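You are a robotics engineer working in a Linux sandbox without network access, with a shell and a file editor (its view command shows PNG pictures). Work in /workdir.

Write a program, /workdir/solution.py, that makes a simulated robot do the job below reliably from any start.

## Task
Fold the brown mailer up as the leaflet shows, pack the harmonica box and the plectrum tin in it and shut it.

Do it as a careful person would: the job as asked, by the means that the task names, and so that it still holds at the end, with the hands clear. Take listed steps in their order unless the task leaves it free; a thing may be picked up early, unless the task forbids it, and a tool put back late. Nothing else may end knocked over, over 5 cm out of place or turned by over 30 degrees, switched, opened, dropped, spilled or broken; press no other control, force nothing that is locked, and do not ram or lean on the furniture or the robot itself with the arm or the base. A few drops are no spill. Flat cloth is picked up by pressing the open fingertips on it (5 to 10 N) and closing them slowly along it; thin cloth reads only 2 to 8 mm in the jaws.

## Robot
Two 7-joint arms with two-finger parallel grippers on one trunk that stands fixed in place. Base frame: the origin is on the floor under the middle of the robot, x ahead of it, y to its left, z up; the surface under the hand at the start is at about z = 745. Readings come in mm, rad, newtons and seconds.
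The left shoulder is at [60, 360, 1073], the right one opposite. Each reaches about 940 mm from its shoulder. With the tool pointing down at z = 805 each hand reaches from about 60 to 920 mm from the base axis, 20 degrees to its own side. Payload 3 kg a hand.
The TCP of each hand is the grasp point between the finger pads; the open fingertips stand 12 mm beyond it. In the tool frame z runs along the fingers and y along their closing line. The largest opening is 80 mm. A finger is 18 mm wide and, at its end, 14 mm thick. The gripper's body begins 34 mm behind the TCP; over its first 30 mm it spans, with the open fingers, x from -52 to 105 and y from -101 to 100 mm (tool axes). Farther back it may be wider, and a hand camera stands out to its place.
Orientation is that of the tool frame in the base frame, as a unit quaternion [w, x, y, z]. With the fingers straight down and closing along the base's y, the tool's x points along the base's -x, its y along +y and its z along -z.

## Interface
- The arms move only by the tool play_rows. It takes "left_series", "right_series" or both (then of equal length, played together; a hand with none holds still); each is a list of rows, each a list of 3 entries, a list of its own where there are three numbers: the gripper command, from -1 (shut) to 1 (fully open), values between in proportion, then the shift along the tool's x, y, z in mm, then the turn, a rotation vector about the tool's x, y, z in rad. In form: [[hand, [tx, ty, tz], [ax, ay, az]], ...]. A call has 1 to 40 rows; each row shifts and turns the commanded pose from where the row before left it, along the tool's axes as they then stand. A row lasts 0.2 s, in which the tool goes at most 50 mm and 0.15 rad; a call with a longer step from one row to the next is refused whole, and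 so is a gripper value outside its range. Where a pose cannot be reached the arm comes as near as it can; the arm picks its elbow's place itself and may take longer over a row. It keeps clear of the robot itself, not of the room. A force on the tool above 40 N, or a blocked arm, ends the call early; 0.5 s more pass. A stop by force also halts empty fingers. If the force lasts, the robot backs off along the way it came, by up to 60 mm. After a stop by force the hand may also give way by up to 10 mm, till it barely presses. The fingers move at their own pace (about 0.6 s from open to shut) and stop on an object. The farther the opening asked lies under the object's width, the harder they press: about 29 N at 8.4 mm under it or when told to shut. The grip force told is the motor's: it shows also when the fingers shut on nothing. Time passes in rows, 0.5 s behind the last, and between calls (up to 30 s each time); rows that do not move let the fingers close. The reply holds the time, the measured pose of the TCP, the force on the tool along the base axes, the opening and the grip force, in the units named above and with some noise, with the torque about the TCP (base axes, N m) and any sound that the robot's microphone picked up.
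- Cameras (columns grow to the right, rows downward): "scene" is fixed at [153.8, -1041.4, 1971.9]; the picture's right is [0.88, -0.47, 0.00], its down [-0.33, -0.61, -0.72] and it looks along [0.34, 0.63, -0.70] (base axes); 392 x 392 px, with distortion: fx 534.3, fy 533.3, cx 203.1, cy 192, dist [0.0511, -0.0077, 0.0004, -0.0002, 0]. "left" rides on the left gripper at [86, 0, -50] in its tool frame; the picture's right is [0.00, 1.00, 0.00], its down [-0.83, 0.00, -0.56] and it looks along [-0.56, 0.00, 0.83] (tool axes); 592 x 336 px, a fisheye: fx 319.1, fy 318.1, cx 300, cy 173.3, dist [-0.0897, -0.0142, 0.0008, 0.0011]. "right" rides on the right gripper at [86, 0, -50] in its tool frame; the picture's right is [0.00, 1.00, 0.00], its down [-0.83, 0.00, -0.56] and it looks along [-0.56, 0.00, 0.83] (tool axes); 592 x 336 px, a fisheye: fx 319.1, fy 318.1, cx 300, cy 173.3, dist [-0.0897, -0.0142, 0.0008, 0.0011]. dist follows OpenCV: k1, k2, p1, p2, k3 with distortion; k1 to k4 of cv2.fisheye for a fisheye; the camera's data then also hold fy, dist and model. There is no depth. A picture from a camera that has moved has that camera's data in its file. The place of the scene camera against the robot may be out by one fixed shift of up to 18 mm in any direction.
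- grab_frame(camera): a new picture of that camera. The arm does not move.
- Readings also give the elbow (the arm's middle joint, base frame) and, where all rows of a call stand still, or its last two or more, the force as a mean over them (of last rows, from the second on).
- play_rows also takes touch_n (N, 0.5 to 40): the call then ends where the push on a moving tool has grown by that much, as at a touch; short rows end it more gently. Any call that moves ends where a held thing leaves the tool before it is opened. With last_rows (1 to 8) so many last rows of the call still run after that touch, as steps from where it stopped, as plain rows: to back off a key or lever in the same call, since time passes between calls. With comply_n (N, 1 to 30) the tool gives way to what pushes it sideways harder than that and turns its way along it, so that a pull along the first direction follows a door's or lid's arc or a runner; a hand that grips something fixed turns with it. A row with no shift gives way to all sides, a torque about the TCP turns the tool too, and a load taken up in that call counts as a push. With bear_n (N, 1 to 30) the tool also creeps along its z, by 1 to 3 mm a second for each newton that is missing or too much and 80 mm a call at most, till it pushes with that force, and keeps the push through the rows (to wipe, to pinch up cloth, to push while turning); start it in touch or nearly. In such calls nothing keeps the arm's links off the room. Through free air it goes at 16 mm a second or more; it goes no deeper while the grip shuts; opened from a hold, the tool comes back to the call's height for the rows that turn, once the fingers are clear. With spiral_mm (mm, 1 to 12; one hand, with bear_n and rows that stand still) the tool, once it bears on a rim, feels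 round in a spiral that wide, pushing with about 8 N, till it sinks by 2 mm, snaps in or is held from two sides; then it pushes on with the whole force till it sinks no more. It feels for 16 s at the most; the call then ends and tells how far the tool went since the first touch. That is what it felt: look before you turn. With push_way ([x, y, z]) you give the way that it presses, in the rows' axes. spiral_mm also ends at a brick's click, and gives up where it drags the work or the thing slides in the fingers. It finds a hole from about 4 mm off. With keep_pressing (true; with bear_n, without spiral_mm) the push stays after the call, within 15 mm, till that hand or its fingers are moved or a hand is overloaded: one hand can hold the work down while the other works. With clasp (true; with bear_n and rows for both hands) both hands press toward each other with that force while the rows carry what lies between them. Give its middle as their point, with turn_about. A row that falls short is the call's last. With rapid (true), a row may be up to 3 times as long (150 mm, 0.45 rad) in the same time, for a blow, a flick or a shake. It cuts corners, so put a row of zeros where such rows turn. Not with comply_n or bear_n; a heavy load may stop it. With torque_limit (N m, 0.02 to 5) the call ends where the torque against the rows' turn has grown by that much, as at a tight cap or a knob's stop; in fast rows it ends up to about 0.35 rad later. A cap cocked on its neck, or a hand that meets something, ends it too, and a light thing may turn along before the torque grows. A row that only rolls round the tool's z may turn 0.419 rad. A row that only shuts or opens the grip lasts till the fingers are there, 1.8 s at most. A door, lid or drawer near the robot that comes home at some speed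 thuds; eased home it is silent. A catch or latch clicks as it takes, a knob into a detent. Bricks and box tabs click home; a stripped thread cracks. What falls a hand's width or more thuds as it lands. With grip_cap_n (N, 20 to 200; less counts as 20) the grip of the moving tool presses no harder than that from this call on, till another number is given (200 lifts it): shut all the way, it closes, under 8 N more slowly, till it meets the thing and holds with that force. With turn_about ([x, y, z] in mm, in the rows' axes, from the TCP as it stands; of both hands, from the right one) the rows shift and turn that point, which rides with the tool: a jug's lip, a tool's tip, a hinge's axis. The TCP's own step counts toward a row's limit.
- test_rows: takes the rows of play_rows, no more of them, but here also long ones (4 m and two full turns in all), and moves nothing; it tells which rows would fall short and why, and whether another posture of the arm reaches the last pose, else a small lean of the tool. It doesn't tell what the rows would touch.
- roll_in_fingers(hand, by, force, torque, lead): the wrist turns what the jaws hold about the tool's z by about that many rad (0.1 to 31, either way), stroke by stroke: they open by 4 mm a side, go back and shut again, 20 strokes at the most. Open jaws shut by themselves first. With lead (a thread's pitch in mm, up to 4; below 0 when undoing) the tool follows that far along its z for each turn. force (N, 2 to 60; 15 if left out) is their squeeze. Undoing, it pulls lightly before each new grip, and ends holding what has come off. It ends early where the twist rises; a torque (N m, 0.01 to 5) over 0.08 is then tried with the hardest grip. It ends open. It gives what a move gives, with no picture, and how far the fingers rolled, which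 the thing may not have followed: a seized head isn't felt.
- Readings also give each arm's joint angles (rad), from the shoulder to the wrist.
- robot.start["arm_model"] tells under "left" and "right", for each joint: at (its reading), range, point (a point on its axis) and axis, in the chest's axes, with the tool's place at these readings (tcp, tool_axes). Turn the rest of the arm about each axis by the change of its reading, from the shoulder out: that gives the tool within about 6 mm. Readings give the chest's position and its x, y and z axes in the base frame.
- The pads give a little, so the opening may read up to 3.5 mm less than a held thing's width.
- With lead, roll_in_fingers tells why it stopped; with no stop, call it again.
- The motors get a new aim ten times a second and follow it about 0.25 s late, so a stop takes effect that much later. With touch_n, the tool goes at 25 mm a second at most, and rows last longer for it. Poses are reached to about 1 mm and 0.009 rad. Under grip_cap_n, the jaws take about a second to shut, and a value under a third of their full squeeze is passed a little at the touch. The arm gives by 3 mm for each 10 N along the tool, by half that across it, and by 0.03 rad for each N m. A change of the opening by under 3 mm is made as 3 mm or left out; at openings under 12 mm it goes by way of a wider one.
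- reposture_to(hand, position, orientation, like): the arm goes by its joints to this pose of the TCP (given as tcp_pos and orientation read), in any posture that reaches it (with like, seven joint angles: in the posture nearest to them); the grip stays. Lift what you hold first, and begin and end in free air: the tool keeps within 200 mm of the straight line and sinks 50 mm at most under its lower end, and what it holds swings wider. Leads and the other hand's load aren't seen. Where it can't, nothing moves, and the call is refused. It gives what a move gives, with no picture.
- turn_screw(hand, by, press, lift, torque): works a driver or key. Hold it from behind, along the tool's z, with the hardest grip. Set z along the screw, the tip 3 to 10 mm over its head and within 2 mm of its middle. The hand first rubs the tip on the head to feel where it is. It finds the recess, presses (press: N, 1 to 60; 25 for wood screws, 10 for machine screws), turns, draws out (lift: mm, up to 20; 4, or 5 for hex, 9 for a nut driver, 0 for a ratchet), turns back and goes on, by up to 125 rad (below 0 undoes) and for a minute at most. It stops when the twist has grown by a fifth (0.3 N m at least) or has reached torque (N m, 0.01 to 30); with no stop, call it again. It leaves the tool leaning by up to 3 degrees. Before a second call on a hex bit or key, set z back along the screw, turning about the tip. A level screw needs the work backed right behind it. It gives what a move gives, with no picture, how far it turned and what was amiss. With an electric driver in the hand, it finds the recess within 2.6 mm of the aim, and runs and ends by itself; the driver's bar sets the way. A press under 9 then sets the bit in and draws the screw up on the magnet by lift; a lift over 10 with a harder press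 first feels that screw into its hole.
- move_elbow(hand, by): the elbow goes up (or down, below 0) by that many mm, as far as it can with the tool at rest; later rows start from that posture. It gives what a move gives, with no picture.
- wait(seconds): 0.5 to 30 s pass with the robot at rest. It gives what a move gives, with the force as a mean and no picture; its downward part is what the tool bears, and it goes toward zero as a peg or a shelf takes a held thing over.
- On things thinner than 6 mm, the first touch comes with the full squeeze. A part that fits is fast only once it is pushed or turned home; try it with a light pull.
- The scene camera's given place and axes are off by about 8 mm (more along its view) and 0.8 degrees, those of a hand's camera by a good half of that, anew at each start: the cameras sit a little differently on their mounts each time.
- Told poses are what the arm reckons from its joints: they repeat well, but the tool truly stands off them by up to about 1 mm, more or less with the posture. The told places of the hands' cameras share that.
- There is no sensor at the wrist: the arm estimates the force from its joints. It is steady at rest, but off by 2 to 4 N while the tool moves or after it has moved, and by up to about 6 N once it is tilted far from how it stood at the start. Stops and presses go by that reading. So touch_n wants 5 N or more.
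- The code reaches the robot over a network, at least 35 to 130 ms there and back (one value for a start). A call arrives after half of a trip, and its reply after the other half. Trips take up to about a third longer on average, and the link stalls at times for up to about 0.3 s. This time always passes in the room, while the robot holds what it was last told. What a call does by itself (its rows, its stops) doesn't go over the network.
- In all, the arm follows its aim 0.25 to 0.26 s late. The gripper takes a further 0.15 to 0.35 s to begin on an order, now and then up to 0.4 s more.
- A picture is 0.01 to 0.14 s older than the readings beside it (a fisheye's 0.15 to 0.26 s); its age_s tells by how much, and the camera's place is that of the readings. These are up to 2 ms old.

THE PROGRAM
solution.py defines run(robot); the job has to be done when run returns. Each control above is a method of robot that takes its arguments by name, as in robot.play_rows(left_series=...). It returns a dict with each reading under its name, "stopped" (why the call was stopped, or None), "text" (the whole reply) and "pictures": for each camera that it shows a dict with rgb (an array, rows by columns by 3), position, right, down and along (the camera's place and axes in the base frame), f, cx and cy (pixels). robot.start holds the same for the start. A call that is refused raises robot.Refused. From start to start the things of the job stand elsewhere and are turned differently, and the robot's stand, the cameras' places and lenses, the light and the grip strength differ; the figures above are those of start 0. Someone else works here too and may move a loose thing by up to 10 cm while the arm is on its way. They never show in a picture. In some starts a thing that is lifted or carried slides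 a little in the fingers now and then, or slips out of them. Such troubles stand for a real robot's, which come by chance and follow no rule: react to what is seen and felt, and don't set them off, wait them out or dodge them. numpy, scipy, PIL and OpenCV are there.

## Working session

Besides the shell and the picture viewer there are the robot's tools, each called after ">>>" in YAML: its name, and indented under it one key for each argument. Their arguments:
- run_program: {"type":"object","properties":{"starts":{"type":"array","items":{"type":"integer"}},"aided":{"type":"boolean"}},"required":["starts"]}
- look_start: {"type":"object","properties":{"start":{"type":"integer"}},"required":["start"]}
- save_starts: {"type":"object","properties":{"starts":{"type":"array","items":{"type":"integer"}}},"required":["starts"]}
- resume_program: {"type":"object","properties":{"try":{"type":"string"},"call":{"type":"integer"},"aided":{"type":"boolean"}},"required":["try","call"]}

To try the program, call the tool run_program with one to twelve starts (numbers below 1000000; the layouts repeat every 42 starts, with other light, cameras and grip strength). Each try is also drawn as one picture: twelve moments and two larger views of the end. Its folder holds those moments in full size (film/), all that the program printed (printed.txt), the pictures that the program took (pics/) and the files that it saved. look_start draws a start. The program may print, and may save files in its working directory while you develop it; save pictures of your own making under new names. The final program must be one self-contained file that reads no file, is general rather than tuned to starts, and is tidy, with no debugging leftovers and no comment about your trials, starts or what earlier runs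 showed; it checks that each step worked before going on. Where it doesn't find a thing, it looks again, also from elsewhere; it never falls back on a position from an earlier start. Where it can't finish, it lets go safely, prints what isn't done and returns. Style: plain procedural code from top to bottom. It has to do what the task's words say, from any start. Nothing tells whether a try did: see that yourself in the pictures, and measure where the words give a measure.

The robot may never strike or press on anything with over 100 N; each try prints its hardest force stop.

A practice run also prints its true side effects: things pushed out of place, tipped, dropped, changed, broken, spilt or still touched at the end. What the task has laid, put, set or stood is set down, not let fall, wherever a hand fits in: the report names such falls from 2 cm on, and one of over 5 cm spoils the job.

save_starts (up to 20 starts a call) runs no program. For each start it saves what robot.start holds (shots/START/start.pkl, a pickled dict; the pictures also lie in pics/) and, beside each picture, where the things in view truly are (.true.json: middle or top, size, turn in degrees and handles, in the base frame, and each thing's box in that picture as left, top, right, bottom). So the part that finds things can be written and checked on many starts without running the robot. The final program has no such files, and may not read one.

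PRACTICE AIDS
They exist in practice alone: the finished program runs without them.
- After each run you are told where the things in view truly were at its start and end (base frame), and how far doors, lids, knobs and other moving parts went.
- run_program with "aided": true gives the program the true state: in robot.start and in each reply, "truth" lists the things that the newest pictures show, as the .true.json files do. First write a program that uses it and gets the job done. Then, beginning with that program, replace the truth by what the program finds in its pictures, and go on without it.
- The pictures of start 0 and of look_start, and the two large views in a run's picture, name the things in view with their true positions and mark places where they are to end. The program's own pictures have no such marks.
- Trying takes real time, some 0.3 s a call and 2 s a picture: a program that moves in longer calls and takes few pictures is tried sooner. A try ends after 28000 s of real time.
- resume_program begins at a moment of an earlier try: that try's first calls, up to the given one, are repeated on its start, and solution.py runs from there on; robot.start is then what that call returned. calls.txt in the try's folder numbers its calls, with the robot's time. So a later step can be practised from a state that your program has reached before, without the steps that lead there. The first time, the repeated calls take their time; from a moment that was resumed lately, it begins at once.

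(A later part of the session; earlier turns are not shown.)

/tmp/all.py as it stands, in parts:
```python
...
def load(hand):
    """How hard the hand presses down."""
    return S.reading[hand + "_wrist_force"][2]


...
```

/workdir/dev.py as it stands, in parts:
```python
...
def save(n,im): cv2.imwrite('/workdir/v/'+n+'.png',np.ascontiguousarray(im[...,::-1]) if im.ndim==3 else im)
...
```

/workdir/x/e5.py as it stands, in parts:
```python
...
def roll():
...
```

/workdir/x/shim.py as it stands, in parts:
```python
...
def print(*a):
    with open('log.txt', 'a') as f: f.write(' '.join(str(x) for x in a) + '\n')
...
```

>>> run_program:
  starts: [72,106,95,123,110,86]
  aided: true

```text
start 72: the program ran to its end; ended at 280 s after 120 calls; force stops 0; side effects: band mailer front is still touched; band mailer right side is still touched; band mailer right inner is still touched; picture: runs/042_start72/film.png
truly, at the start (base frame, mm): brown mailer middle [469.0, 6.0, 746.0], turned -92.0 degrees; harmonica box middle [598.0, 214.0, 756.0], turned -112.0 degrees; brown mailer inside top [473.0, 6.0, 748.0], turned -92.0 degrees; plectrum tin middle [643.0, -279.0, 754.0], turned -165.0 degrees; brown mailer left lid wing middle [647.0, 100.0, 746.0], turned to 0.0 degrees (shut 90.0, open 0.0); brown mailer right inner wall middle [462.0, -183.0, 746.0], turned to 0.0 degrees (shut 90.0, open 0.0); brown mailer left back ear middle [559.0, 113.0, 746.0], turned to 0.0 degrees (shut 90.0, open 0.0); brown mailer right back ear middle [552.0, -107.0, 746.0], turned to 0.0 degrees (shut 90.0, open 0.0); brown mailer right wall top middle [463.0, -149.0, 746.0], turned to -0.0 degrees (shut 90.0, open 0.0); brown mailer right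 lid wing middle [640.0, -100.0, 746.0], turned to 0.0 degrees (shut 90.0, open 0.0); brown mailer right outer wall middle [465.0, -114.0, 746.0], turned to -0.0 degrees (shut 90.0, open 0.0); brown mailer left inner wall middle [475.0, 195.0, 746.0], turned to 0.0 degrees (shut 90.0, open 0.0); reel table middle [465.0, -420.0, 752.0], turned -90.0 degrees; leaflet middle [850.0, 29.0, 878.0], turned -91.0 degrees; brown mailer left wall top middle [474.0, 161.0, 746.0], turned to 0.0 degrees (shut 90.0, open 0.0); empty reel middle [590.0, -452.0, 750.0], turned -90.0 degrees
truly, at the end (base frame, mm): brown mailer middle [471.0, 63.0, 746.0], turned -91.0 degrees; harmonica box middle [631.0, 275.0, 756.0], turned 90.0 degrees; brown mailer inside top [475.0, 63.0, 748.0], turned -91.0 degrees; plectrum tin middle [640.0, -273.0, 754.0], turned -90.0 degrees; brown mailer right inner wall middle [470.0, -4.0, 791.0], turned to 112.4 degrees (shut 90.0, open 0.0); brown mailer right outer wall middle [470.0, -26.0, 778.0], turned to 89.5 degrees (shut 90.0, open 0.0); brown mailer right wall top middle [470.0, -24.0, 813.0], turned to 31.2 degrees (shut 90.0, open 0.0); brown mailer left front ear middle [441.0, 153.0, 776.0], turned to 79.4 degrees (shut 90.0, open 0.0); brown mailer right front ear middle [439.0, -22.0, 776.0], turned to 89.5 degrees (shut 90.0, open 0.0); brown mailer right back ear middle [512.0, -23.0, 783.0], turned to 89.3 degrees (shut 90.0, open 0.0); brown mailer front wall middle [415.0, 64.0, 778.0], turned to 91.3 degrees (shut 90.0, open 0.0); brown mailer left outer wall middle [473.0, 183.0, 747.0], turned to 0.7 degrees (shut 90.0, open 0.0); brown mailer back wall middle [538.0, 62.0, 776.0], turned to 71.2 degrees (shut 90.0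, open 0.0); brown mailer left back ear middle [515.0, 149.0, 783.0], turned to 85.5 degrees (shut 90.0, open 0.0); brown mailer left wall top middle [473.0, 218.0, 747.0], turned to -0.0 degrees (shut 90.0, open 0.0); brown mailer right lid wing middle [558.0, -39.0, 860.0], turned to 0.0 degrees (shut 90.0, open 0.0)
truly, parts that move: brown mailer left lid wing turns from 90 (shut) to 0 (open) degrees: 0 at the start, 0 to 0 on the way, 0 at the end; brown mailer right inner wall turns from 90 (shut) to 0 (open) degrees: 0 at the start, -0.3 to 112.4 on the way, 112.4 at the end; brown mailer left back ear turns from 90 (shut) to 0 (open) degrees: 0 at the start, -3.7 to 172 on the way, 85.5 at the end; brown mailer right back ear turns from 90 (shut) to 0 (open) degrees: 0 at the start, -1.1 to 172 on the way, 89.3 at the end; brown mailer right wall top turns from 90 (shut) to 0 (open) degrees: -0 at the start, -0.5 to 39 on the way, 31.2 at the end; brown mailer right lid wing turns from 90 (shut) to 0 (open) degrees: 0 at the start, 0 to 0 on the way, 0 at the end; brown mailer right outer wall turns from 90 (shut) to 0 (open) degrees: -0 at the start, -2.5 to 89.8 on the way, 89.5 at the end; brown mailer left inner wall turns from 90 (shut) to 0 (open) degrees: 0 at the start, 0 to 0.1 on the way, 0.1 at the end

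start 106: the program ran to its end; ended at 132 s after 62 calls; force stops 0; side effects: rec nut0 was pushed out of place; rec table0 was pushed out of place; rec guide0 was pushed out of place; picture: runs/042_start106/film.png
truly, at the start (base frame, mm): brown mailer middle [632.0, -165.0, 746.0], turned -104.0 degrees; harmonica box middle [794.0, 163.0, 756.0], turned 38.0 degrees; brown mailer inside top [636.0, -166.0, 748.0], turned -104.0 degrees; plectrum tin middle [845.0, -377.0, 754.0], turned -116.0 degrees; reel nut middle [590.0, -505.0, 752.0], turned -90.0 degrees; brown mailer right inner wall middle [587.0, -349.0, 746.0], turned to 0.0 degrees (shut 90.0, open 0.0); brown mailer right wall top middle [595.0, -315.0, 746.0], turned to 0.0 degrees (shut 90.0, open 0.0); playback head middle [540.0, -585.0, 765.0], turned -90.0 degrees; reel table middle [665.0, -520.0, 752.0], turned -90.0 degrees; brown mailer right outer wall middle [604.0, -282.0, 746.0], turned to -0.0 degrees (shut 90.0, open 0.0); brown mailer right front ear middle [522.0, -251.0, 746.0], turned to -0.0 degrees (shut 90.0, open 0.0); erase head middle [540.0, -625.0, 765.0], turned -90.0 degrees; roller cap middle [610.0, -600.0, 751.0], turned -90.0 degrees; brown mailer right back ear middle [690.0, -292.0, 746.0], turned to 0.0 degrees (shut 90.0, open 0.0); guide roller middle [675.0, -600.0, 754.0], turned -90.0 degrees; record head middle [540.0, -665.0, 765.0], turned -90.0 degrees
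truly, at the end (base frame, mm): brown mailer middle [541.0, -261.0, 773.0], turned -159.0 degrees; harmonica box middle [732.0, 188.0, 756.0], turned -90.0 degrees; brown mailer inside top [543.0, -265.0, 773.0], turned -159.0 degrees; plectrum tin middle [845.0, -377.0, 754.0], turned -116.0 degrees; brown mailer left inner wall middle [714.0, -188.0, 767.0], turned to 5.4 degrees (shut 90.0, open 0.0); brown mailer left front ear middle [620.0, -168.0, 830.0], turned to 0.0 degrees (shut 90.0, open 0.0); brown mailer left wall top middle [683.0, -201.0, 768.0], turned to 1.5 degrees (shut 90.0, open 0.0); brown mailer left outer wall middle [652.0, -216.0, 773.0], turned to -12.8 degrees (shut 90.0, open 0.0); brown mailer right front ear middle [415.0, -246.0, 817.0], turned to -0.0 degrees (shut 90.0, open 0.0); brown mailer front wall middle [517.0, -207.0, 825.0], turned to 54.7 degrees (shut 90.0, open 0.0); brown mailer right outer wall middle [429.0, -303.0, 765.0], turned to -1.3 degrees (shut 90.0, open 0.0); brown mailer right wall top middle [396.0, -315.0, 763.0], turned to -0.6 degrees (shut 90.0, open 0.0); brown mailer right back ear middle [469.0, -376.0, 746.0], turned to 0.3 degrees (shut 90.0, open 0.0); brown mailer right inner wall middle [364.0, -327.0, 759.0], turned to -0.5 degrees (shut 90.0, open 0.0); brown mailer left back ear middle [674.0, -299.0, 758.0], turned to -0.1 degrees (shut 90.0, open 0.0); brown mailer back wall middle [572.0, -339.0, 752.0], turned to 23.5 degrees (shut 90.0, open 0.0)
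truly, parts that move: brown mailer right inner wall turns from 90 (shut) to 0 (open) degrees: 0 at the start, -0.5 to 0 on the way, -0.5 at the end; brown mailer right wall top turns from 90 (shut) to 0 (open) degrees: 0 at the start, -0.6 to 0.1 on the way, -0.6 at the end; brown mailer right outer wall turns from 90 (shut) to 0 (open) degrees: -0 at the start, -1.3 to 0.7 on the way, -1.3 at the end; brown mailer right front ear turns from 90 (shut) to 0 (open) degrees: -0 at the start, -0 to -0 on the way, -0 at the end; brown mailer right back ear turns from 90 (shut) to 0 (open) degrees: 0 at the start, 0 to 0.3 on the way, 0.3 at the end; brown mailer front wall turns from 90 (shut) to 0 (open) degrees: 0 at the start, -8.4 to 122.5 on the way, 54.7 at the end; brown mailer left front ear turns from 90 (shut) to 0 (open) degrees: -0 at the start, -0 to -0 on the way, 0 at the end; brown mailer back wall turns from 90 (shut) to 0 (open) degrees: -0 at the start, -4.4 to 29.5 on the way, 23.5 at the end

start 95: the program ran to its end; ended at 85 s after 45 calls; force stops 2, the hardest at 57 N; side effects: none; picture: runs/042_start95/film.png
truly, at the start (base frame, mm): brown mailer middle [596.0, 87.0, 746.0], turned 131.0 degrees; harmonica box middle [713.0, 281.0, 756.0], turned -70.0 degrees; brown mailer inside top [593.0, 85.0, 748.0], turned 131.0 degrees; plectrum tin middle [701.0, -198.0, 754.0], turned 138.0 degrees; brown mailer right front ear middle [589.0, 227.0, 746.0], turned to -0.0 degrees (shut 90.0, open 0.0); brown mailer right wall top middle [494.0, 204.0, 746.0], turned to 0.0 degrees (shut 90.0, open 0.0); brown mailer right outer wall middle [517.0, 178.0, 746.0], turned to -0.0 degrees (shut 90.0, open 0.0);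 brown mailer right inner wall middle [472.0, 230.0, 746.0], turned to 0.0 degrees (shut 90.0, open 0.0); brown mailer front wall middle [662.0, 145.0, 746.0], turned to 0.0 degrees (shut 90.0, open 0.0); brown mailer right back ear middle [459.0, 113.0, 746.0], turned to 0.0 degrees (shut 90.0, open 0.0); brown mailer left back ear middle [604.0, -52.0, 746.0], turned to 0.0 degrees (shut 90.0, open 0.0); brown mailer left inner wall middle [721.0, -55.0, 746.0], turned to 0.0 degrees (shut 90.0, open 0.0); brown mailer left lid wing middle [531.0, -103.0, 746.0], turned to 0.0 degrees (shut 90.0, open 0.0); brown mailer left wall top middle [698.0, -29.0, 746.0], turned to 0.0 degrees (shut 90.0, open 0.0); brown mailer left outer wall middle [675.0, -3.0, 746.0], turned to -0.0 degrees (shut 90.0, open 0.0); brown mailer back wall middle [530.0, 29.0, 746.0], turned to -0.0 degrees (shut 90.0, open 0.0)
truly, at the end (base frame, mm): brown mailer middle [535.0, 65.0, 747.0], turned -176.0 degrees; harmonica box middle [713.0, 281.0, 756.0], turned -70.0 degrees; brown mailer inside top [535.0, 61.0, 748.0], turned -176.0 degrees; plectrum tin middle [652.0, -263.0, 754.0], turned -90.0 degrees; brown mailer front wall middle [529.0, 152.0, 747.0], turned to 0.0 degrees (shut 90.0, open 0.0); brown mailer back wall middle [541.0, -23.0, 747.0], turned to -0.0 degrees (shut 90.0, open 0.0); brown mailer left back ear middle [651.0, -14.0, 747.0], turned to 0.2 degrees (shut 90.0, open 0.0); brown mailer right front ear middle [419.0, 143.0, 747.0], turned to 0.1 degrees (shut 90.0, open 0.0); brown mailer lid middle [548.0, -109.0, 747.0], turned to 0.0 degrees (shut 90.0, open 0.0); brown mailer left front ear middle [638.0, 159.0, 747.0], turned to 0.0 degrees (shut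 90.0, open 0.0); brown mailer left outer wall middle [655.0, 74.0, 747.0], turned to -0.0 degrees (shut 90.0, open 0.0); brown mailer right back ear middle [432.0, -30.0, 747.0], turned to 0.0 degrees (shut 90.0, open 0.0); brown mailer right outer wall middle [415.0, 56.0, 747.0], turned to -0.0 degrees (shut 90.0, open 0.0); brown mailer left lid wing middle [648.0, -102.0, 747.0], turned to 0.0 degrees (shut 90.0, open 0.0); brown mailer left wall top middle [690.0, 76.0, 747.0], turned to 0.0 degrees (shut 90.0, open 0.0); brown mailer right wall top middle [381.0, 54.0, 747.0], turned to 0.0 degrees (shut 90.0, open 0.0)
truly, parts that move: brown mailer right front ear turns from 90 (shut) to 0 (open) degrees: -0 at the start, -0 to 0.1 on the way, 0.1 at the end; brown mailer right wall top turns from 90 (shut) to 0 (open) degrees: 0 at the start, 0 to 0 on the way, 0 at the end; brown mailer right outer wall turns from 90 (shut) to 0 (open) degrees: -0 at the start, -0 to -0 on the way, -0 at the end; brown mailer right inner wall turns from 90 (shut) to 0 (open) degrees: 0 at the start, 0 to 0 on the way, 0 at the end; brown mailer front wall turns from 90 (shut) to 0 (open) degrees: 0 at the start, 0 to 0 on the way, 0 at the end; brown mailer right back ear turns from 90 (shut) to 0 (open) degrees: 0 at the start, 0 to 0 on the way, 0 at the end; brown mailer left back ear turns from 90 (shut) to 0 (open) degrees: 0 at the start, 0 to 0.2 on the way, 0.2 at the end; brown mailer left inner wall turns from 90 (shut) to 0 (open) degrees: 0 at the start, 0 to 0 on the way, 0 at the end

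start 123: the program ran to its end; ended at 80 s after 48 calls; force stops 2, the hardest at 40 N; side effects: none; picture: runs/042_start123/film.png
truly, at the start (base frame, mm): brown mailer middle [442.0, -113.0, 746.0], turned -89.0 degrees; harmonica box middle [640.0, 246.0, 756.0], turned 41.0 degrees; brown mailer inside top [446.0, -113.0, 748.0], turned -89.0 degrees; plectrum tin middle [765.0, -233.0, 754.0], turned 1.0 degrees; brown mailer right inner wall middle [445.0, -302.0, 746.0], turned to 0.0 degrees (shut 90.0, open 0.0); brown mailer right wall top middle [445.0, -268.0, 746.0], turned to 0.0 degrees (shut 90.0, open 0.0); reel table middle [465.0, -470.0, 752.0], turned -90.0 degrees; brown mailer left inner wall middle [438.0, 76.0, 746.0], turned to 0.0 degrees (shut 90.0, open 0.0); brown mailer right outer wall middle [444.0, -233.0, 746.0], turned to -0.0 degrees (shut 90.0, open 0.0); brown mailer right back ear middle [530.0, -221.0, 746.0], turned to 0.0 degrees (shut 90.0, open 0.0); reel nut middle [390.0, -455.0, 752.0], turned -90.0 degrees; brown mailer left back ear middle [526.0, -1.0, 746.0], turned to 0.0 degrees (shut 90.0, open 0.0); brown mailer left wall top middle [439.0, 42.0, 746.0], turned to 0.0 degrees (shut 90.0, open 0.0); brown mailer left lid wing middle [614.0, -9.0, 746.0], turned to 0.0 degrees (shut 90.0, open 0.0); empty reel middle [590.0, -502.0, 750.0], turned -90.0 degrees; brown mailer right lid wing middle [618.0, -210.0, 746.0], turned to 0.0 degrees (shut 90.0, open 0.0)
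truly, at the end (base frame, mm): brown mailer middle [442.0, -113.0, 746.0], turned -89.0 degrees; harmonica box middle [640.0, 246.0, 756.0], turned 41.0 degrees; brown mailer inside top [446.0, -113.0, 748.0], turned -89.0 degrees; plectrum tin middle [768.0, -269.0, 754.0], turned 89.0 degrees; brown mailer right inner wall middle [445.0, -302.0, 746.0], turned to 0.0 degrees (shut 90.0, open 0.0); brown mailer right wall top middle [445.0, -268.0, 746.0], turned to 0.0 degrees (shut 90.0, open 0.0); brown mailer left inner wall middle [438.0, 76.0, 746.0], turned to 0.0 degrees (shut 90.0, open 0.0); brown mailer left wall top middle [439.0, 42.0, 746.0], turned to 0.0 degrees (shut 90.0, open 0.0); brown mailer right outer wall middle [444.0, -233.0, 746.0], turned to -0.0 degrees (shut 90.0, open 0.0); brown mailer left outer wall middle [439.0, 7.0, 746.0], turned to -0.0 degrees (shut 90.0, open 0.0); brown mailer right front ear middle [357.0, -224.0, 746.0], turned to -0.0 degrees (shut 90.0, open 0.0); brown mailer left front ear middle [353.0, -5.0, 746.0], turned to -0.0 degrees (shut 90.0, open 0.0); brown mailer right back ear middle [530.0, -221.0, 746.0], turned to 0.0 degrees (shut 90.0, open 0.0); reel nut middle [390.0, -455.0, 752.0], turned -90.0 degrees; brown mailer left back ear middle [526.0, -1.0, 746.0], turned to 0.0 degrees (shut 90.0, open 0.0); reel table middle [465.0, -470.0, 752.0], turned -90.0 degrees
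truly, parts that move: brown mailer right inner wall turns from 90 (shut) to 0 (open) degrees: 0 at the start, 0 to 0 on the way, 0 at the end; brown mailer right wall top turns from 90 (shut) to 0 (open) degrees: 0 at the start, 0 to 0 on the way, 0 at the end; brown mailer left inner wall turns from 90 (shut) to 0 (open) degrees: 0 at the start, 0 to 0 on the way, 0 at the end; brown mailer right outer wall turns from 90 (shut) to 0 (open) degrees: -0 at the start, -0 to -0 on the way, -0 at the end; brown mailer right back ear turns from 90 (shut) to 0 (open) degrees: 0 at the start, 0 to 0 on the way, 0 at the end; brown mailer left back ear turns from 90 (shut) to 0 (open) degrees: 0 at the start, 0 to 0 on the way, 0 at the end; brown mailer left wall top turns from 90 (shut) to 0 (open) degrees: 0 at the start, 0 to 0 on the way, 0 at the end; brown mailer left lid wing turns from 90 (shut) to 0 (open) degrees: 0 at the start, 0 to 0 on the way, 0 at the end

start 110: the program ran to its end; ended at 144 s after 105 calls; force stops 0; side effects: none; picture: runs/042_start110/film.png
truly, at the start (base frame, mm): brown mailer middle [427.0, 162.0, 746.0], turned -104.0 degrees; harmonica box middle [588.0, 331.0, 756.0], turned 180.0 degrees; brown mailer inside top [431.0, 161.0, 748.0], turned -104.0 degrees; plectrum tin middle [655.0, -123.0, 754.0], turned -106.0 degrees; brown mailer left inner wall middle [471.0, 346.0, 746.0], turned to 0.0 degrees (shut 90.0, open 0.0); brown mailer left wall top middle [463.0, 313.0, 746.0], turned to 0.0 degrees (shut 90.0, open 0.0); brown mailer left outer wall middle [455.0, 279.0, 746.0], turned to -0.0 degrees (shut 90.0, open 0.0); brown mailer left back ear middle [537.0, 249.0, 746.0], turned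 to 0.0 degrees (shut 90.0, open 0.0); brown mailer left front ear middle [368.0, 289.0, 746.0], turned to -0.0 degrees (shut 90.0, open 0.0); brown mailer right lid wing middle [573.0, 24.0, 746.0], turned to 0.0 degrees (shut 90.0, open 0.0); brown mailer left lid wing middle [620.0, 219.0, 746.0], turned to 0.0 degrees (shut 90.0, open 0.0); brown mailer tuck flap middle [677.0, 102.0, 746.0], turned to -0.0 degrees (shut 90.0, open 0.0); leaflet middle [866.0, 110.0, 878.0], turned -90.0 degrees; brown mailer back wall middle [512.0, 141.0, 746.0], turned to -0.0 degrees (shut 90.0, open 0.0); brown mailer lid middle [596.0, 121.0, 746.0], turned to -0.0 degrees (shut 90.0, open 0.0); brown mailer right back ear middle [485.0, 35.0, 746.0], turned to 0.0 degrees (shut 90.0, open 0.0)
truly, at the end (base frame, mm): brown mailer middle [427.0, 162.0, 746.0], turned -104.0 degrees; harmonica box middle [588.0, 331.0, 756.0], turned 180.0 degrees; brown mailer inside top [431.0, 161.0, 748.0], turned -104.0 degrees; plectrum tin middle [655.0, -123.0, 754.0], turned -106.0 degrees; brown mailer left inner wall middle [471.0, 346.0, 746.0], turned to 0.0 degrees (shut 90.0, open 0.0); brown mailer right inner wall middle [383.0, -22.0, 746.0], turned to 0.0 degrees (shut 90.0, open 0.0); brown mailer left wall top middle [463.0, 313.0, 746.0], turned to 0.0 degrees (shut 90.0, open 0.0); brown mailer right wall top middle [391.0, 11.0, 746.0], turned to 0.0 degrees (shut 90.0, open 0.0); brown mailer left outer wall middle [455.0, 279.0, 746.0], turned to -0.0 degrees (shut 90.0, open 0.0); brown mailer right outer wall middle [399.0, 45.0, 746.0], turned to -0.0 degrees (shut 90.0, open 0.0); brown mailer left front ear middle [368.0, 289.0, 746.0], turned to -0.0 degrees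 (shut 90.0, open 0.0); brown mailer right front ear middle [317.0, 75.0, 746.0], turned to -0.0 degrees (shut 90.0, open 0.0); brown mailer left back ear middle [537.0, 249.0, 746.0], turned to 0.0 degrees (shut 90.0, open 0.0); brown mailer right back ear middle [485.0, 35.0, 746.0], turned to 0.0 degrees (shut 90.0, open 0.0); brown mailer front wall middle [341.0, 182.0, 746.0], turned to 0.0 degrees (shut 90.0, open 0.0); brown mailer back wall middle [512.0, 141.0, 746.0], turned to -0.0 degrees (shut 90.0, open 0.0)
truly, parts that move: brown mailer left inner wall turns from 90 (shut) to 0 (open) degrees: 0 at the start, 0 to 0 on the way, 0 at the end; brown mailer left wall top turns from 90 (shut) to 0 (open) degrees: 0 at the start, 0 to 0 on the way, 0 at the end; brown mailer left outer wall turns from 90 (shut) to 0 (open) degrees: -0 at the start, -0 to -0 on the way, -0 at the end; brown mailer left back ear turns from 90 (shut) to 0 (open) degrees: 0 at the start, 0 to 0 on the way, 0 at the end; brown mailer left front ear turns from 90 (shut) to 0 (open) degrees: -0 at the start, -0 to -0 on the way, -0 at the end; brown mailer right lid wing turns from 90 (shut) to 0 (open) degrees: 0 at the start, 0 to 0 on the way, 0 at the end; brown mailer left lid wing turns from 90 (shut) to 0 (open) degrees: 0 at the start, 0 to 0 on the way, 0 at the end; brown mailer tuck flap turns from 90 (shut) to 0 (open) degrees: -0 at the start, -0 to -0 on the way, -0 at the end

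start 86: the program ran to its end; ended at 159 s after 76 calls; force stops 1, the hardest at 56 N; side effects: band mailer left inner is still touched; picture: runs/042_start86/film.png
truly, at the start (base frame, mm): brown mailer middle [567.0, -18.0, 746.0], turned -81.0 degrees; harmonica box middle [798.0, 248.0, 756.0], turned 63.0 degrees; brown mailer inside top [571.0, -17.0, 748.0], turned -81.0 degrees; plectrum tin middle [887.0, -199.0, 754.0], turned 26.0 degrees; brown mailer left inner wall middle [538.0, 169.0, 746.0], turned to 0.0 degrees (shut 90.0, open 0.0); brown mailer left wall top middle [543.0, 135.0, 746.0], turned to 0.0 degrees (shut 90.0, open 0.0); brown mailer right inner wall middle [596.0, -205.0, 746.0], turned to 0.0 degrees (shut 90.0, open 0.0); brown mailer left outer wall middle [549.0, 101.0, 746.0], turned to -0.0 degrees (shut 90.0, open 0.0); brown mailer right wall top middle [591.0, -171.0, 746.0], turned to 0.0 degrees (shut 90.0, open 0.0); brown mailer left back ear middle [636.0, 104.0, 746.0], turned to 0.0 degrees (shut 90.0, open 0.0); reel table middle [615.0, -420.0, 752.0], turned -90.0 degrees; reel nut middle [540.0, -405.0, 752.0], turned -90.0 degrees; brown mailer right outer wall middle [585.0, -136.0, 746.0], turned to -0.0 degrees (shut 90.0, open 0.0); brown mailer left front ear middle [465.0, 78.0, 746.0], turned to -0.0 degrees (shut 90.0, open 0.0); brown mailer right back ear middle [669.0, -113.0, 746.0], turned to 0.0 degrees (shut 90.0, open 0.0); brown mailer left lid wing middle [725.0, 108.0, 746.0], turned to 0.0 degrees (shut 90.0, open 0.0)
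truly, at the end (base frame, mm): brown mailer middle [307.0, 63.0, 659.0], turned -127.0 degrees; harmonica box middle [680.0, 239.0, 756.0], turned -90.0 degrees; brown mailer inside top [309.0, 60.0, 660.0], turned -127.0 degrees; plectrum tin middle [688.0, -287.0, 754.0], turned 90.0 degrees; brown mailer left inner wall middle [406.0, 192.0, 746.0], turned to -13.9 degrees (shut 90.0, open 0.0); brown mailer left wall top middle [385.0, 166.0, 744.0], turned to -13.4 degrees (shut 90.0, open 0.0); brown mailer left outer wall middle [366.0, 141.0, 728.0], turned to -8.7 degrees (shut 90.0, open 0.0); brown mailer left back ear middle [401.0, 78.0, 750.0], turned to -1.0 degrees (shut 90.0, open 0.0); brown mailer left front ear middle [293.0, 166.0, 744.0], turned to -0.0 degrees (shut 90.0, open 0.0); brown mailer left lid wing middle [380.0, 19.0, 813.0], turned to -0.1 degrees (shut 90.0, open 0.0); brown mailer back wall middle [347.0, 8.0, 685.0], turned to 70.7 degrees (shut 90.0, open 0.0); brown mailer tuck flap middle [314.0, -93.0, 816.0], turned to 1.3 degrees (shut 90.0, open 0.0); brown mailer front wall middle [239.0, 97.0, 678.0], turned to 58.1 degrees (shut 90.0, open 0.0); brown mailer lid middle [332.0, -44.0, 752.0], turned to 6.3 degrees (shut 90.0, open 0.0); reel nut middle [540.0, -405.0, 752.0], turned -90.0 degrees; brown mailer right back ear middle [295.0, -61.0, 617.0], turned to -0.7 degrees (shut 90.0, open 0.0)
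truly, parts that move: brown mailer left inner wall turns from 90 (shut) to 0 (open) degrees: 0 at the start, -14.2 to 0.1 on the way, -13.9 at the end; brown mailer left wall top turns from 90 (shut) to 0 (open) degrees: 0 at the start, -13.7 to 0.1 on the way, -13.4 at the end; brown mailer right inner wall turns from 90 (shut) to 0 (open) degrees: 0 at the start, 0 to 0 on the way, -0 at the end; brown mailer left outer wall turns from 90 (shut) to 0 (open) degrees: -0 at the start, -8.7 to 0.2 on the way, -8.7 at the end; brown mailer right wall top turns from 90 (shut) to 0 (open) degrees: 0 at the start, 0 to 0 on the way, -0 at the end; brown mailer left back ear turns from 90 (shut) to 0 (open) degrees: 0 at the start, -3.9 to 0 on the way, -1 at the end; brown mailer right outer wall turns from 90 (shut) to 0 (open) degrees: -0 at the start, -0 to 0.7 on the way, 0.2 at the end; brown mailer left front ear turns from 90 (shut) to 0 (open) degrees: -0 at the start, -0 to -0 on the way, -0 at the end
```

```bash
cd /workdir; ./lg 72 | cut -c1-220; ./lg 86 | cut -c1-220
```

```text
== /workdir/runs/042_start72
#### step 0 survey from call 0
      blank [468.   5. -92.] 0.9,-1.4,-0.4
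      edge 281 place [470, 60, -90] 0.8,-0.2,-0.2
6 6s survey M-6,-31,0 y-2 t0
#### step 1 fold_end_walls from call 6
      item plec 0.9,-0.3,-0.0 true [643.0, -279.0, 754.0] 0
11 17s     pick plec |r w50.3 M-6,-31,0 y-2 t0
12 20s     carry |r w50.3 M-6,-31,0 y-2 t0
15 25s   park plec M-6,-31,0 y-2 t0
      blank [468.   5. -92.] 1.1,-0.5,-0.2
      item harm 1.7,0.3,-0.6 true [598.0, 214.0, 756.0] 0
23 39s     pick- harm |l w33.1 M-1,0,0 y-2 t0
24 44s     carry- |l w33.1 M-1,0,0 y-2 t0
   !! call 25 ['stopped in row 4 (left hand): the force on the tool changed by as much as was asked; the commanded pose now li']
27 49s   park- harm M-1,0,0 y-2 t0
      blank [469.   5. -92.] 1.5,-0.4,-0.2
      push to [359.  60. -90.] (1, 1)
      blank [359.  59. -90.] 0.8,0.0,-0.1
44 87s start_back_wall > B=22 M-4,-1,0 y0 t0
      seen ok 1.0,0.2,-0.3 tip -0/0
58 116s fold_front_wall > F=62
      seen ok 1.2,0.1,-0.5 F 61/62; tip -0/0
64 127s hold_flap |l F0,-2,14 e0,0,5
69 143s fold_back_wall |l F-2,-2,14 e0,0,5 > B=71 L=7
      seen ok 1.0,-0.8,0.3 B 72/71
#### step 2 fold_ears from call 71
75 164s fold_back_ear |l F-1,-2,15 e0,0,5 > B=57 rbe=89
      seen ok 1.8,-1.2,-0.5 B 58/57; rbe 53/89
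81 178s fold_front_ear |l F0,-1,14 e0,1,5 > F=55 rfe=78
      seen ok 1.2,-0.1,-0.2 F 54/55; rfe 39/78
86 190s hold_flap- |l F0,0,14 e0,1,5 |r F2,-4,19 e0,0,5
91 211s fold_back_ear- |r F3,-4,19 e0,0,5 > B=53 lbe=89
      seen ok 1.0,-0.9,-0.2 B 54/54; lbe 86/89
97 225s fold_front_ear- |r F3,-2,19 e0,0,6 > lfe=80
      seen ok 2.3,-0.3,-0.5 F 54/54; lfe 85/80
#### step 3 fold_side_walls from call 99
103 240s hold_leaning_front |l w2.7 |r F3,-1,18 e0,1,6 > F=81
108 256s straighten_walls |l F1,1,9 w2.7 > F=91 B=84
      seen ok 2.1,0.5,-0.1 B 86/84
115 270s raise_side_wall |l F-2,2,7 w2.7 > B=71 lbe=86 rfe=89 ro=84 rt=7 ri=6
120 280s FAILED the inner wall is jammed |l F4,1,5 w2.7 |r F-15,-1,18 e-7,-2,9 w31.6 > ro=90 rt=31 ri=112
roll_inner_wall:1093 < fold_side_wall:1117 < fold_side_walls:1310 < run:1466


== /workdir/runs/042_start86
#### step 0 survey from call 0
      blank [569. -18. -81.] 0.3,1.7,-0.5
      edge 430 place [520, 0, -90] -0.1,0.3,0.0
6 7s survey M18,67,0 y9 t0
#### step 1 fold_end_walls from call 6
      item plec 0.1,-0.8,0.7 true [887.0, -199.0, 754.0] 0
11 18s     pick plec |r w50.4 M18,67,0 y9 t0
12 21s     carry |r w50.4 M18,67,0 y9 t0
15 25s   park plec M18,67,0 y9 t0
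      blank [568. -18. -81.] 0.1,0.5,0.1
      item harm -9.0,-0.3,-0.1 true [798.0, 248.0, 756.0] 0
23 41s     pick- harm |l w33.0 M0,0,0 y9 t0
24 46s     carry- |l w33.0 M0,0,0 y9 t0
27 51s   park- harm M0,0,0 y9 t0
      blank [567. -18. -81.] 0.2,0.4,0.1
      push to [508.   0. -90.] (1, 1)
      blank [509.  -1. -90.] 0.1,0.6,0.2
45 90s start_back_wall > B=23
      seen ok 0.1,-0.1,0.1 tip -1/0
59 122s fold_front_wall > F=64 M15,-41,0 y0 t0
      seen ok 0.6,0.9,-0.2 tip -1/0
65 136s hold_flap |l F0,-1,17 e0,0,6 > F=59
   !! call 70 ['stopped in row 5 (left hand): the force on the tool passed its limit at 56 N ']
Trouble with the back: a move was cut short: stopped in row 5 (left hand): the force on the tool passed its limit at 56 N (the readings are from after the stop); the commanded pose is now the measured one
73 155s back_off |l e0,0,6 > B=71 L=6 lo=-9 lt=-13 li=-14 M-73,-176,-87 y-35 t37
      seen ok -26.1,53.4,21.3 B 67/71; lo 2/-9; lt -1/-13; li -1/-14; tip 0/37
#### step 2 fold_ears from call 75
76 158s FAILED it found no way there; nothing moved |l e0,0,6 M0,11,-87 y0 t37
_answer:53 < call:67 < call:1411 < reposture:189 < stand_by:854 < sweep_ear:991 < fold_back_ear:1000 < fold:861 < fold_ears:1299 < run:1466
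```

```bash
cd /workdir; for s in 106 95 123 110; do ./lg $s | cut -c1-200 | head -42; done
```

```text
== /workdir/runs/042_start106
#### step 0 survey from call 0
      blank [ 632. -161. -104.] -4.0,-1.1,-0.1
      edge 481 place [571, -30, -90] -0.4,-0.4,-0.1
6 7s survey M165,132,0 y-14 t0
#### step 1 fold_end_walls from call 6
      item harm -1.0,-0.6,0.2 true [794.0, 163.0, 756.0] 0
11 19s     pick- harm |l w33.0 M165,132,0 y-14 t0
12 23s     carry- |l w33.0 M165,132,0 y-14 t0
   !! call 13 ['stopped in row 4 (left hand): the force on the tool changed by as much as was asked; the commanded pose now li']
15 28s   park- harm M165,132,0 y-14 t0
      blank [ 632. -165. -104.] -0.1,0.2,-0.0
      push to [559. -30. -90.] (1, 1)
      blank [560. -31. -90.] 0.0,1.5,-0.4
33 67s start_back_wall > B=24
      seen ok -0.4,0.8,0.1 tip -1/0
47 98s fold_front_wall > F=56 M191,9,96 y-30 t41
      seen LOST -136.7,-95.3,30.1 F 61/49; tip 0/58
54 112s hold_flap |l F-3,-4,12 e0,0,6 > F=49 B=30 lo=-41 lt=-5 M1,20,167 y0 t61
   !! call 55 ['the left forearm leant on something, up to 4 N']
59 128s fold_back_wall |l F-2,-2,10 e0,2,6 > F=55 B=24 lo=-13 lt=2 li=5 M80,-6,27 y-39 t23
      seen LOST -65.8,-41.3,39.0 B 72/24; lo 1/-13; tip 0/23
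62 131s FAILED it found no way there; nothing moved |l F-1,-1,9 e-1,1,6 M0,4,27 y0 t23
_answer:53 < call:67 < call:1411 < reposture:189 < stand_by:854 < fold_back_wall:947 < fold:861 < fold_end_walls:1290 < run:1466


== /workdir/runs/042_start95
#### step 0 survey from call 0
      blank [596.  87. 131.] -0.0,0.4,0.4
      edge 329 place [479, 50, -90] 0.7,0.3,0.4
6 6s survey M-87,96,0 y-139 t0
#### step 1 fold_end_walls from call 6
      item plec 1.7,-0.2,0.5 true [701.0, -198.0, 754.0] 0
11 19s     pick plec |r w50.4 M-87,96,0 y-139 t0
   !! call 12 ['stopped in row 12 (right hand): the held thing left the tool; the commanded pose is now the measured one']
14 25s     carry M-87,96,0 y-139 t0
14 25s   park plec M-87,96,0 y-139 t0
      blank [596.  87. 131.] 0.3,-0.0,0.4
      item plec 0.9,-0.4,0.3 true [679.0, -226.0, 754.0] 0
22 37s     pick plec |r w50.4 M0,1,0 y-139 t0
23 40s     carry |r w50.4 M0,1,0 y-139 t0
26 45s   park plec M0,1,0 y-139 t0
      blank [596.  87. 131.] 0.4,0.2,0.4
      push to [535.  65. 181.] (-1, 1)
      blank [ 535.   66. -179.] -0.2,0.5,0.1
   !! call 38 ['stopped in row 5 (left hand): the force on the tool passed its limit at 40 N ']
Trouble with the back: a move was cut short: stopped in row 5 (left hand): the force on the tool passed its limit at 40 N (the readings are from after the stop); the commanded pose is now the measured
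44 80s back_off M0,0,1 y2 t0
   !! call 45 ['stopped in row 8 (left hand): the force on the tool passed its limit at 57 N ']
45 85s FAILED a move was cut short: stopped in row 8 (left hand): the force on the tool passed its limit at 57 N (the readings are from after the stop) (hand on the other arm); the commanded pose is n
move:173 < shoot_both:539 < look:836 < fold:866 < fold_end_walls:1285 < run:1466


== /workdir/runs/042_start123
#### step 0 survey from call 0
      blank [ 442. -114.  -89.] 1.3,-0.3,0.2
      edge 280 place [470, -70, -90] -0.6,-0.3,0.1
6 6s survey M113,-58,0 y1 t0
#### step 1 fold_end_walls from call 6
      item plec -2.0,1.1,-0.4 true [765.0, -233.0, 754.0] 0
11 17s     pick plec |r w50.4 M113,-58,0 y1 t0
12 21s     carry |r w50.4 M113,-58,0 y1 t0
15 25s   park plec M113,-58,0 y1 t0
      blank [ 442. -113.  -89.] -0.2,-0.2,0.1
   !! call 19 ['right hand : row 11 (row 11:  meet the other arm; short by 19.0 mm and 0.017 rad)']
Trouble with the back: a move was cut short: out of reach
25 45s back_off
      seen ok -0.2,-0.5,0.1 tip -0/0
   !! call 29 ['right hand : row 10 (row 10:  meet the other arm; short by 4.0 mm and 0.0 rad)', 'stopped in row 11 (right hand): the force on the tool passed its limit at 40 N ']
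Trouble with the back: a move was cut short: stopped in row 11 (right hand): the force on the tool passed its limit at 40 N (the readings are from after the stop) (hand on the other arm); the commande
35 62s back_off
      seen ok -0.0,-0.5,0.1 tip -1/0
   !! call 39 ['right hand : row 10 (row 10:  meet the other arm; short by 4.0 mm and 0.0 rad)']
Trouble with the back: a move was cut short: out of reach
   !! call 42 ['stopped in row 3 (right hand): the force on the tool passed its limit at 40 N ']
45 77s back_off
      seen ok -0.0,-0.7,0.1 tip -1/0
48 80s FAILED the back does not stay folded
fold:869 < fold_end_walls:1285 < run:1466


== /workdir/runs/042_start110
#### step 0 survey from call 0
      blank [ 426.  161. -104.] 1.5,-0.1,0.3
      edge 280 place [470, 40, -90] 1.7,-0.4,0.5
6 6s survey M-162,-73,0 y-14 t0
#### step 1 fold_end_walls from call 6
      item plec None true [655.0, -123.0, 754.0] 0
      item plec 2.8,-2.0,0.8 true [655.0, -123.0, 754.0] 0
10 12s       seek plec M-162,-73,0 y-14 t0
      item plec None true [655.0, -123.0, 754.0] 0
      item plec 2.7,-2.3,0.2 true [655.0, -123.0, 754.0] 0
14 17s       seek plec M-162,-73,0 y-14 t0
      item plec None true [655.0, -123.0, 754.0] 0
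      item plec 3.8,-2.5,0.2 true [655.0, -123.0, 754.0] 0
18 22s       seek plec M-162,-73,0 y-14 t0
      item plec None true [655.0, -123.0, 754.0] 0
      item plec 3.1,-1.6,1.2 true [655.0, -123.0, 754.0] 0
22 28s       seek plec M-162,-73,0 y-14 t0
      item plec None true [655.0, -123.0, 754.0] 0
      item plec 3.0,-2.3,0.1 true [655.0, -123.0, 754.0] 0
26 32s       seek plec M-162,-73,0 y-14 t0
      item plec None true [655.0, -123.0, 754.0] 0
      item plec 3.3,-2.1,0.1 true [655.0, -123.0, 754.0] 0
30 38s       seek plec M-162,-73,0 y-14 t0
Trouble with the back: the plectrum tin cannot be picked up
36 48s back_off M-162,-73,0 y-14 t0
      seen ok 1.7,-0.2,0.4 B 1/-0; tip 0/0
      item plec None true [655.0, -123.0, 754.0] 0
      item plec 1.6,-3.9,0.5 true [655.0, -123.0, 754.0] 0
43 56s       seek plec
      item plec None true [655.0, -123.0, 754.0] 0
      item plec 1.6,-4.0,0.5 true [655.0, -123.0, 754.0] 0
47 62s       seek plec
      item plec None true [655.0, -123.0, 754.0] 0
      item plec 1.8,-3.8,0.5 true [655.0, -123.0, 754.0] 0
51 67s       seek plec
      item plec None true [655.0, -123.0, 754.0] 0
      item plec 2.0,-4.3,0.3 true [655.0, -123.0, 754.0] 0
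55 73s       seek plec
      item plec None true [655.0, -123.0, 754.0] 0
      item plec 1.4,-3.7,0.0 true [655.0, -123.0, 754.0] 0
59 78s       seek plec
```

```bash
cd /workdir; ls runs/042_start106 runs/042_start106/film; cat runs/042_start106/calls.txt | sed -n 30,50p | cut -c1-150; cat > rc <<'E'
#!/usr/bin/env python3
"""rc RUN_startS from to [ref call]: per-move record in the mailer frame of the reference call"""
import sys,pickle,glob,numpy as np
from scipy.spatial.transform import Rotation as Rot
np.set_printoptions(suppress=True,precision=1,linewidth=220)
d=glob.glob('/workdir/runs/*%s'%sys.argv[1])[-1]; rec=pickle.load(open(d+'/rec.pkl','rb')); a,b=map(int,sys.argv[2:4]); J='j' in sys.argv
SH={'front wall':'F','back wall':'B','lid':'L','tuck flap':'T'}
for s in ('left','right'):
    for n,c in (('front ear','fe'),('back ear','be'),('lid wing','w'),('outer wall','o'),('wall top','t'),('inner wall','i')): SH[s+' '+n]=s[0]+c
m=[e for e in rec if e['call']<=a][-1]['T']['brown mailer']; Q=Rot.from_euler('z',m['yaw'],degrees=True).as_matrix(); O=np.array([*m['centre'][:2],745]); old={}
print('frame',O,m['yaw'])
for e in rec:
    ang={SH[k]:v['now'] for k,v in e['T'].items() if k in SH}
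    if a<=e['call']<=b:
        r=e['r']; s='%d %.0fs'%(e['call'],r['time_s'])
        for h in ('left','right'):
            R=Rot.from_quat(np.roll(r[h+'_orientation'],-1)).as_matrix(); tip=Q.T@(np.array(r[h+'_tcp_pos'])+12*R[:,2]-O); F=Q.T@r[h+'_wrist_force']
            s+=' %s(%d,%d,%d)w%.0f'%(h[0],*np.round(tip),r[h+'_grip_width'])+(' F%d,%d,%d'%tuple(np.round(F)) if np.linalg.norm(F)>6 else '')
            if J: s+=str(np.array(r[h+'_joint angles']))
        m=e['T']['brown mailer']; c=Q.T@(np.array(m['centre'])-O)
        s+=' M%d,%d,%d y%d t%d '%(*np.round(c),m['yaw'],m['tilt'])+' '.join('%s=%.0f'%(k,v) for k,v in ang.items() if abs(v-old.get(k,0))>2)
        print(s)
    if e['call']>=a: old.update({k:v for k,v in ang.items() if abs(v-old.get(k,0))>2})
E
chmod +x rc; ./rc 042_start106 35 47; ./rc 042_start86 47 73;  ./rc 042_start72 46 58
```

```text
runs/042_start106:
calls.txt
film
film.png
log.txt
pics
printed.txt
rec.pkl
solution.py
states.pkl
views.pkl

runs/042_start106/film:
00_0s.png
01_13s.png
02_25s.png
03_36s.png
04_50s.png
05_63s.png
06_70s.png
07_82s.png
08_95s.png
09_108s.png
10_123s.png
11_132s.png
30 57.4 s play_rows
31 62.7 s play_rows
32 64.5 s play_rows
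33 67.3 s play_rows
34 70.4 s play_rows
35 70.5 s grab_frame
36 70.6 s grab_frame
37 72.9 s reposture_to
38 76.1 s reposture_to
39 80.1 s play_rows
40 81.7 s play_rows
41 84.0 s play_rows
42 86.4 s play_rows
43 88.8 s play_rows
44 90.8 s play_rows
45 93.2 s play_rows
46 94.9 s play_rows
47 97.7 s play_rows
48 101.0 s play_rows
49 101.0 s grab_frame
50 101.2 s grab_frame
frame [571. -29. 745.] -90.0
39 80s l(-40,102,4)w80 r(40,-124,113)w60 M0,6,25 y-90 t24 B=23
40 82s l(-40,102,4)w80 r(40,-87,53)w60 M0,6,25 y-90 t24 
41 84s l(-219,40,140)w80 r(40,-87,54)w60 M0,6,25 y-90 t24 
42 86s l(-220,40,140)w80 r(39,-86,55)w3 M0,-11,13 y-90 t12 F=44
43 89s l(-220,40,140)w80 r(40,-56,43)w3 M0,2,4 y-90 t3 F=86
44 91s l(-220,40,140)w80 r(40,-34,36)w3 M0,2,4 y-90 t2 F=122
45 93s l(-220,40,140)w80 r(40,-71,38)w3 M-1,-1,4 y-90 t2 F=65
46 95s l(-220,40,140)w80 r(40,-71,38)w40 M-1,14,7 y-90 t5 
47 98s l(-220,40,140)w80 r(199,-59,170)w40 M191,10,97 y-120 t41 F=56 B=26
frame [522.   1. 745.] -91.0
51 104s l(-40,102,4)w80 r(40,-126,111)w60 M0,4,24 y-91 t23 B=22
52 106s l(-41,102,4)w80 r(40,-88,51)w60 M0,4,24 y-91 t23 
53 108s l(-220,40,139)w80 r(40,-88,51)w60 M0,4,24 y-91 t23 
54 110s l(-220,40,140)w80 r(40,-89,52)w3 M-1,-14,12 y-91 t10 F=46
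55 113s l(-220,40,140)w80 r(41,-57,43)w3 M0,0,4 y-91 t3 F=86
56 115s l(-220,40,140)w80 r(40,-35,36)w3 M-1,1,4 y-91 t2 F=122
57 117s l(-220,40,140)w80 r(40,-72,38)w3 M-2,-1,3 y-91 t2 F=64
58 119s l(-220,40,140)w80 r(40,-72,38)w40 M-1,13,6 y-91 t5 
59 122s l(-220,40,140)w80 r(200,-60,170)w40 M15,-41,1 y-91 t0 
60 126s l(-190,-30,250)w80 r(190,-29,249)w80 M15,-41,1 y-91 t0 
64 133s l(-179,-39,10)w70 r(190,-30,249)w80 M15,-41,1 y-91 t0 F=59
65 136s l(-180,-39,5)w70 F0,-1,17 r(190,-30,250)w80 M15,-41,2 y-91 t0 
67 142s l(-180,-39,5)w70 F0,-1,17 r(52,215,78)w80 M15,-41,2 y-92 t0 
68 146s l(-180,-39,5)w70 F-1,-1,17 r(37,-135,163)w80 M15,-41,2 y-92 t0 L=10 B=135
69 148s l(-180,-39,5)w70 F0,0,16 r(33,-161,120)w80 M15,-41,2 y-92 t0 lbe=-4 T=3 L=22 B=138
71 151s l(-179,-39,6)w70 r(42,-106,192)w80 M-59,-216,-87 y-127 t38 li=-14 lt=-14 lo=-9 lbe=-1 L=6 B=71
72 153s l(-180,-39,6)w70 r(57,-105,232)w80 M-59,-216,-87 y-127 t38 
73 155s l(-179,-39,6)w70 r(102,-105,302)w80 M-58,-216,-86 y-127 t37 
frame [469.  63. 745.] -90.0
50 99s l(-39,103,4)w80 r(41,-125,112)w60 M0,5,22 y-90 t21 B=22
51 101s l(-39,102,4)w80 r(41,-88,53)w60 M-1,4,22 y-90 t21 
52 103s l(-219,41,140)w80 r(41,-88,53)w60 M-1,4,22 y-90 t21 
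53 106s l(-219,41,140)w80 r(41,-88,53)w3 M-1,-12,12 y-90 t11 F=45
54 108s l(-219,41,140)w80 r(41,-57,43)w3 M-1,0,4 y-90 t3 F=86
55 110s l(-219,41,140)w80 r(42,-35,35)w3 M0,1,3 y-90 t2 F=123
56 112s l(-219,42,140)w80 r(42,-72,38)w3 M0,0,3 y-90 t1 F=65
57 114s l(-219,41,140)w80 r(40,-72,38)w40 M-1,-1,1 y-90 t0 F=62
58 116s l(-219,42,140)w80 r(201,-61,170)w40 M-1,-1,1 y-90 t0 
```

```bash
cd /workdir; ls runs/042_start106/pics | tail -12; python3 - <<'E'
from PIL import Image
import glob
d='runs/042_start106/'
fs=[d+'film/08_95s.png',d+'film/09_108s.png']
for f in fs: print(Image.open(f).size)
ps=sorted(glob.glob(d+'pics/*.png')); ps=[p for p in ps if any(k in p for k in ('049','050'))]; print(ps)
E
```

```text
032_right.json
032_right.png
046_left.json
046_left.png
047_right.json
047_right.png
065_left.json
065_left.png
066_right.json
066_right.png
081_right.json
081_right.png
(640, 400)
(640, 400)
[]
```

```bash
cd /workdir; python3 - <<'E'
from PIL import Image
d='runs/042_start106/'
ims=[Image.open(d+f).convert('RGB') for f in ('film/08_95s.png','film/09_108s.png','pics/065_left.png','pics/066_right.png')]
W=Image.new('RGB',(1280,740))
for i,im in enumerate(ims): W.paste(im,(640*(i%2),400*(i//2)))
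W.save('v/a.png')
E
```

```text
(no output)
```

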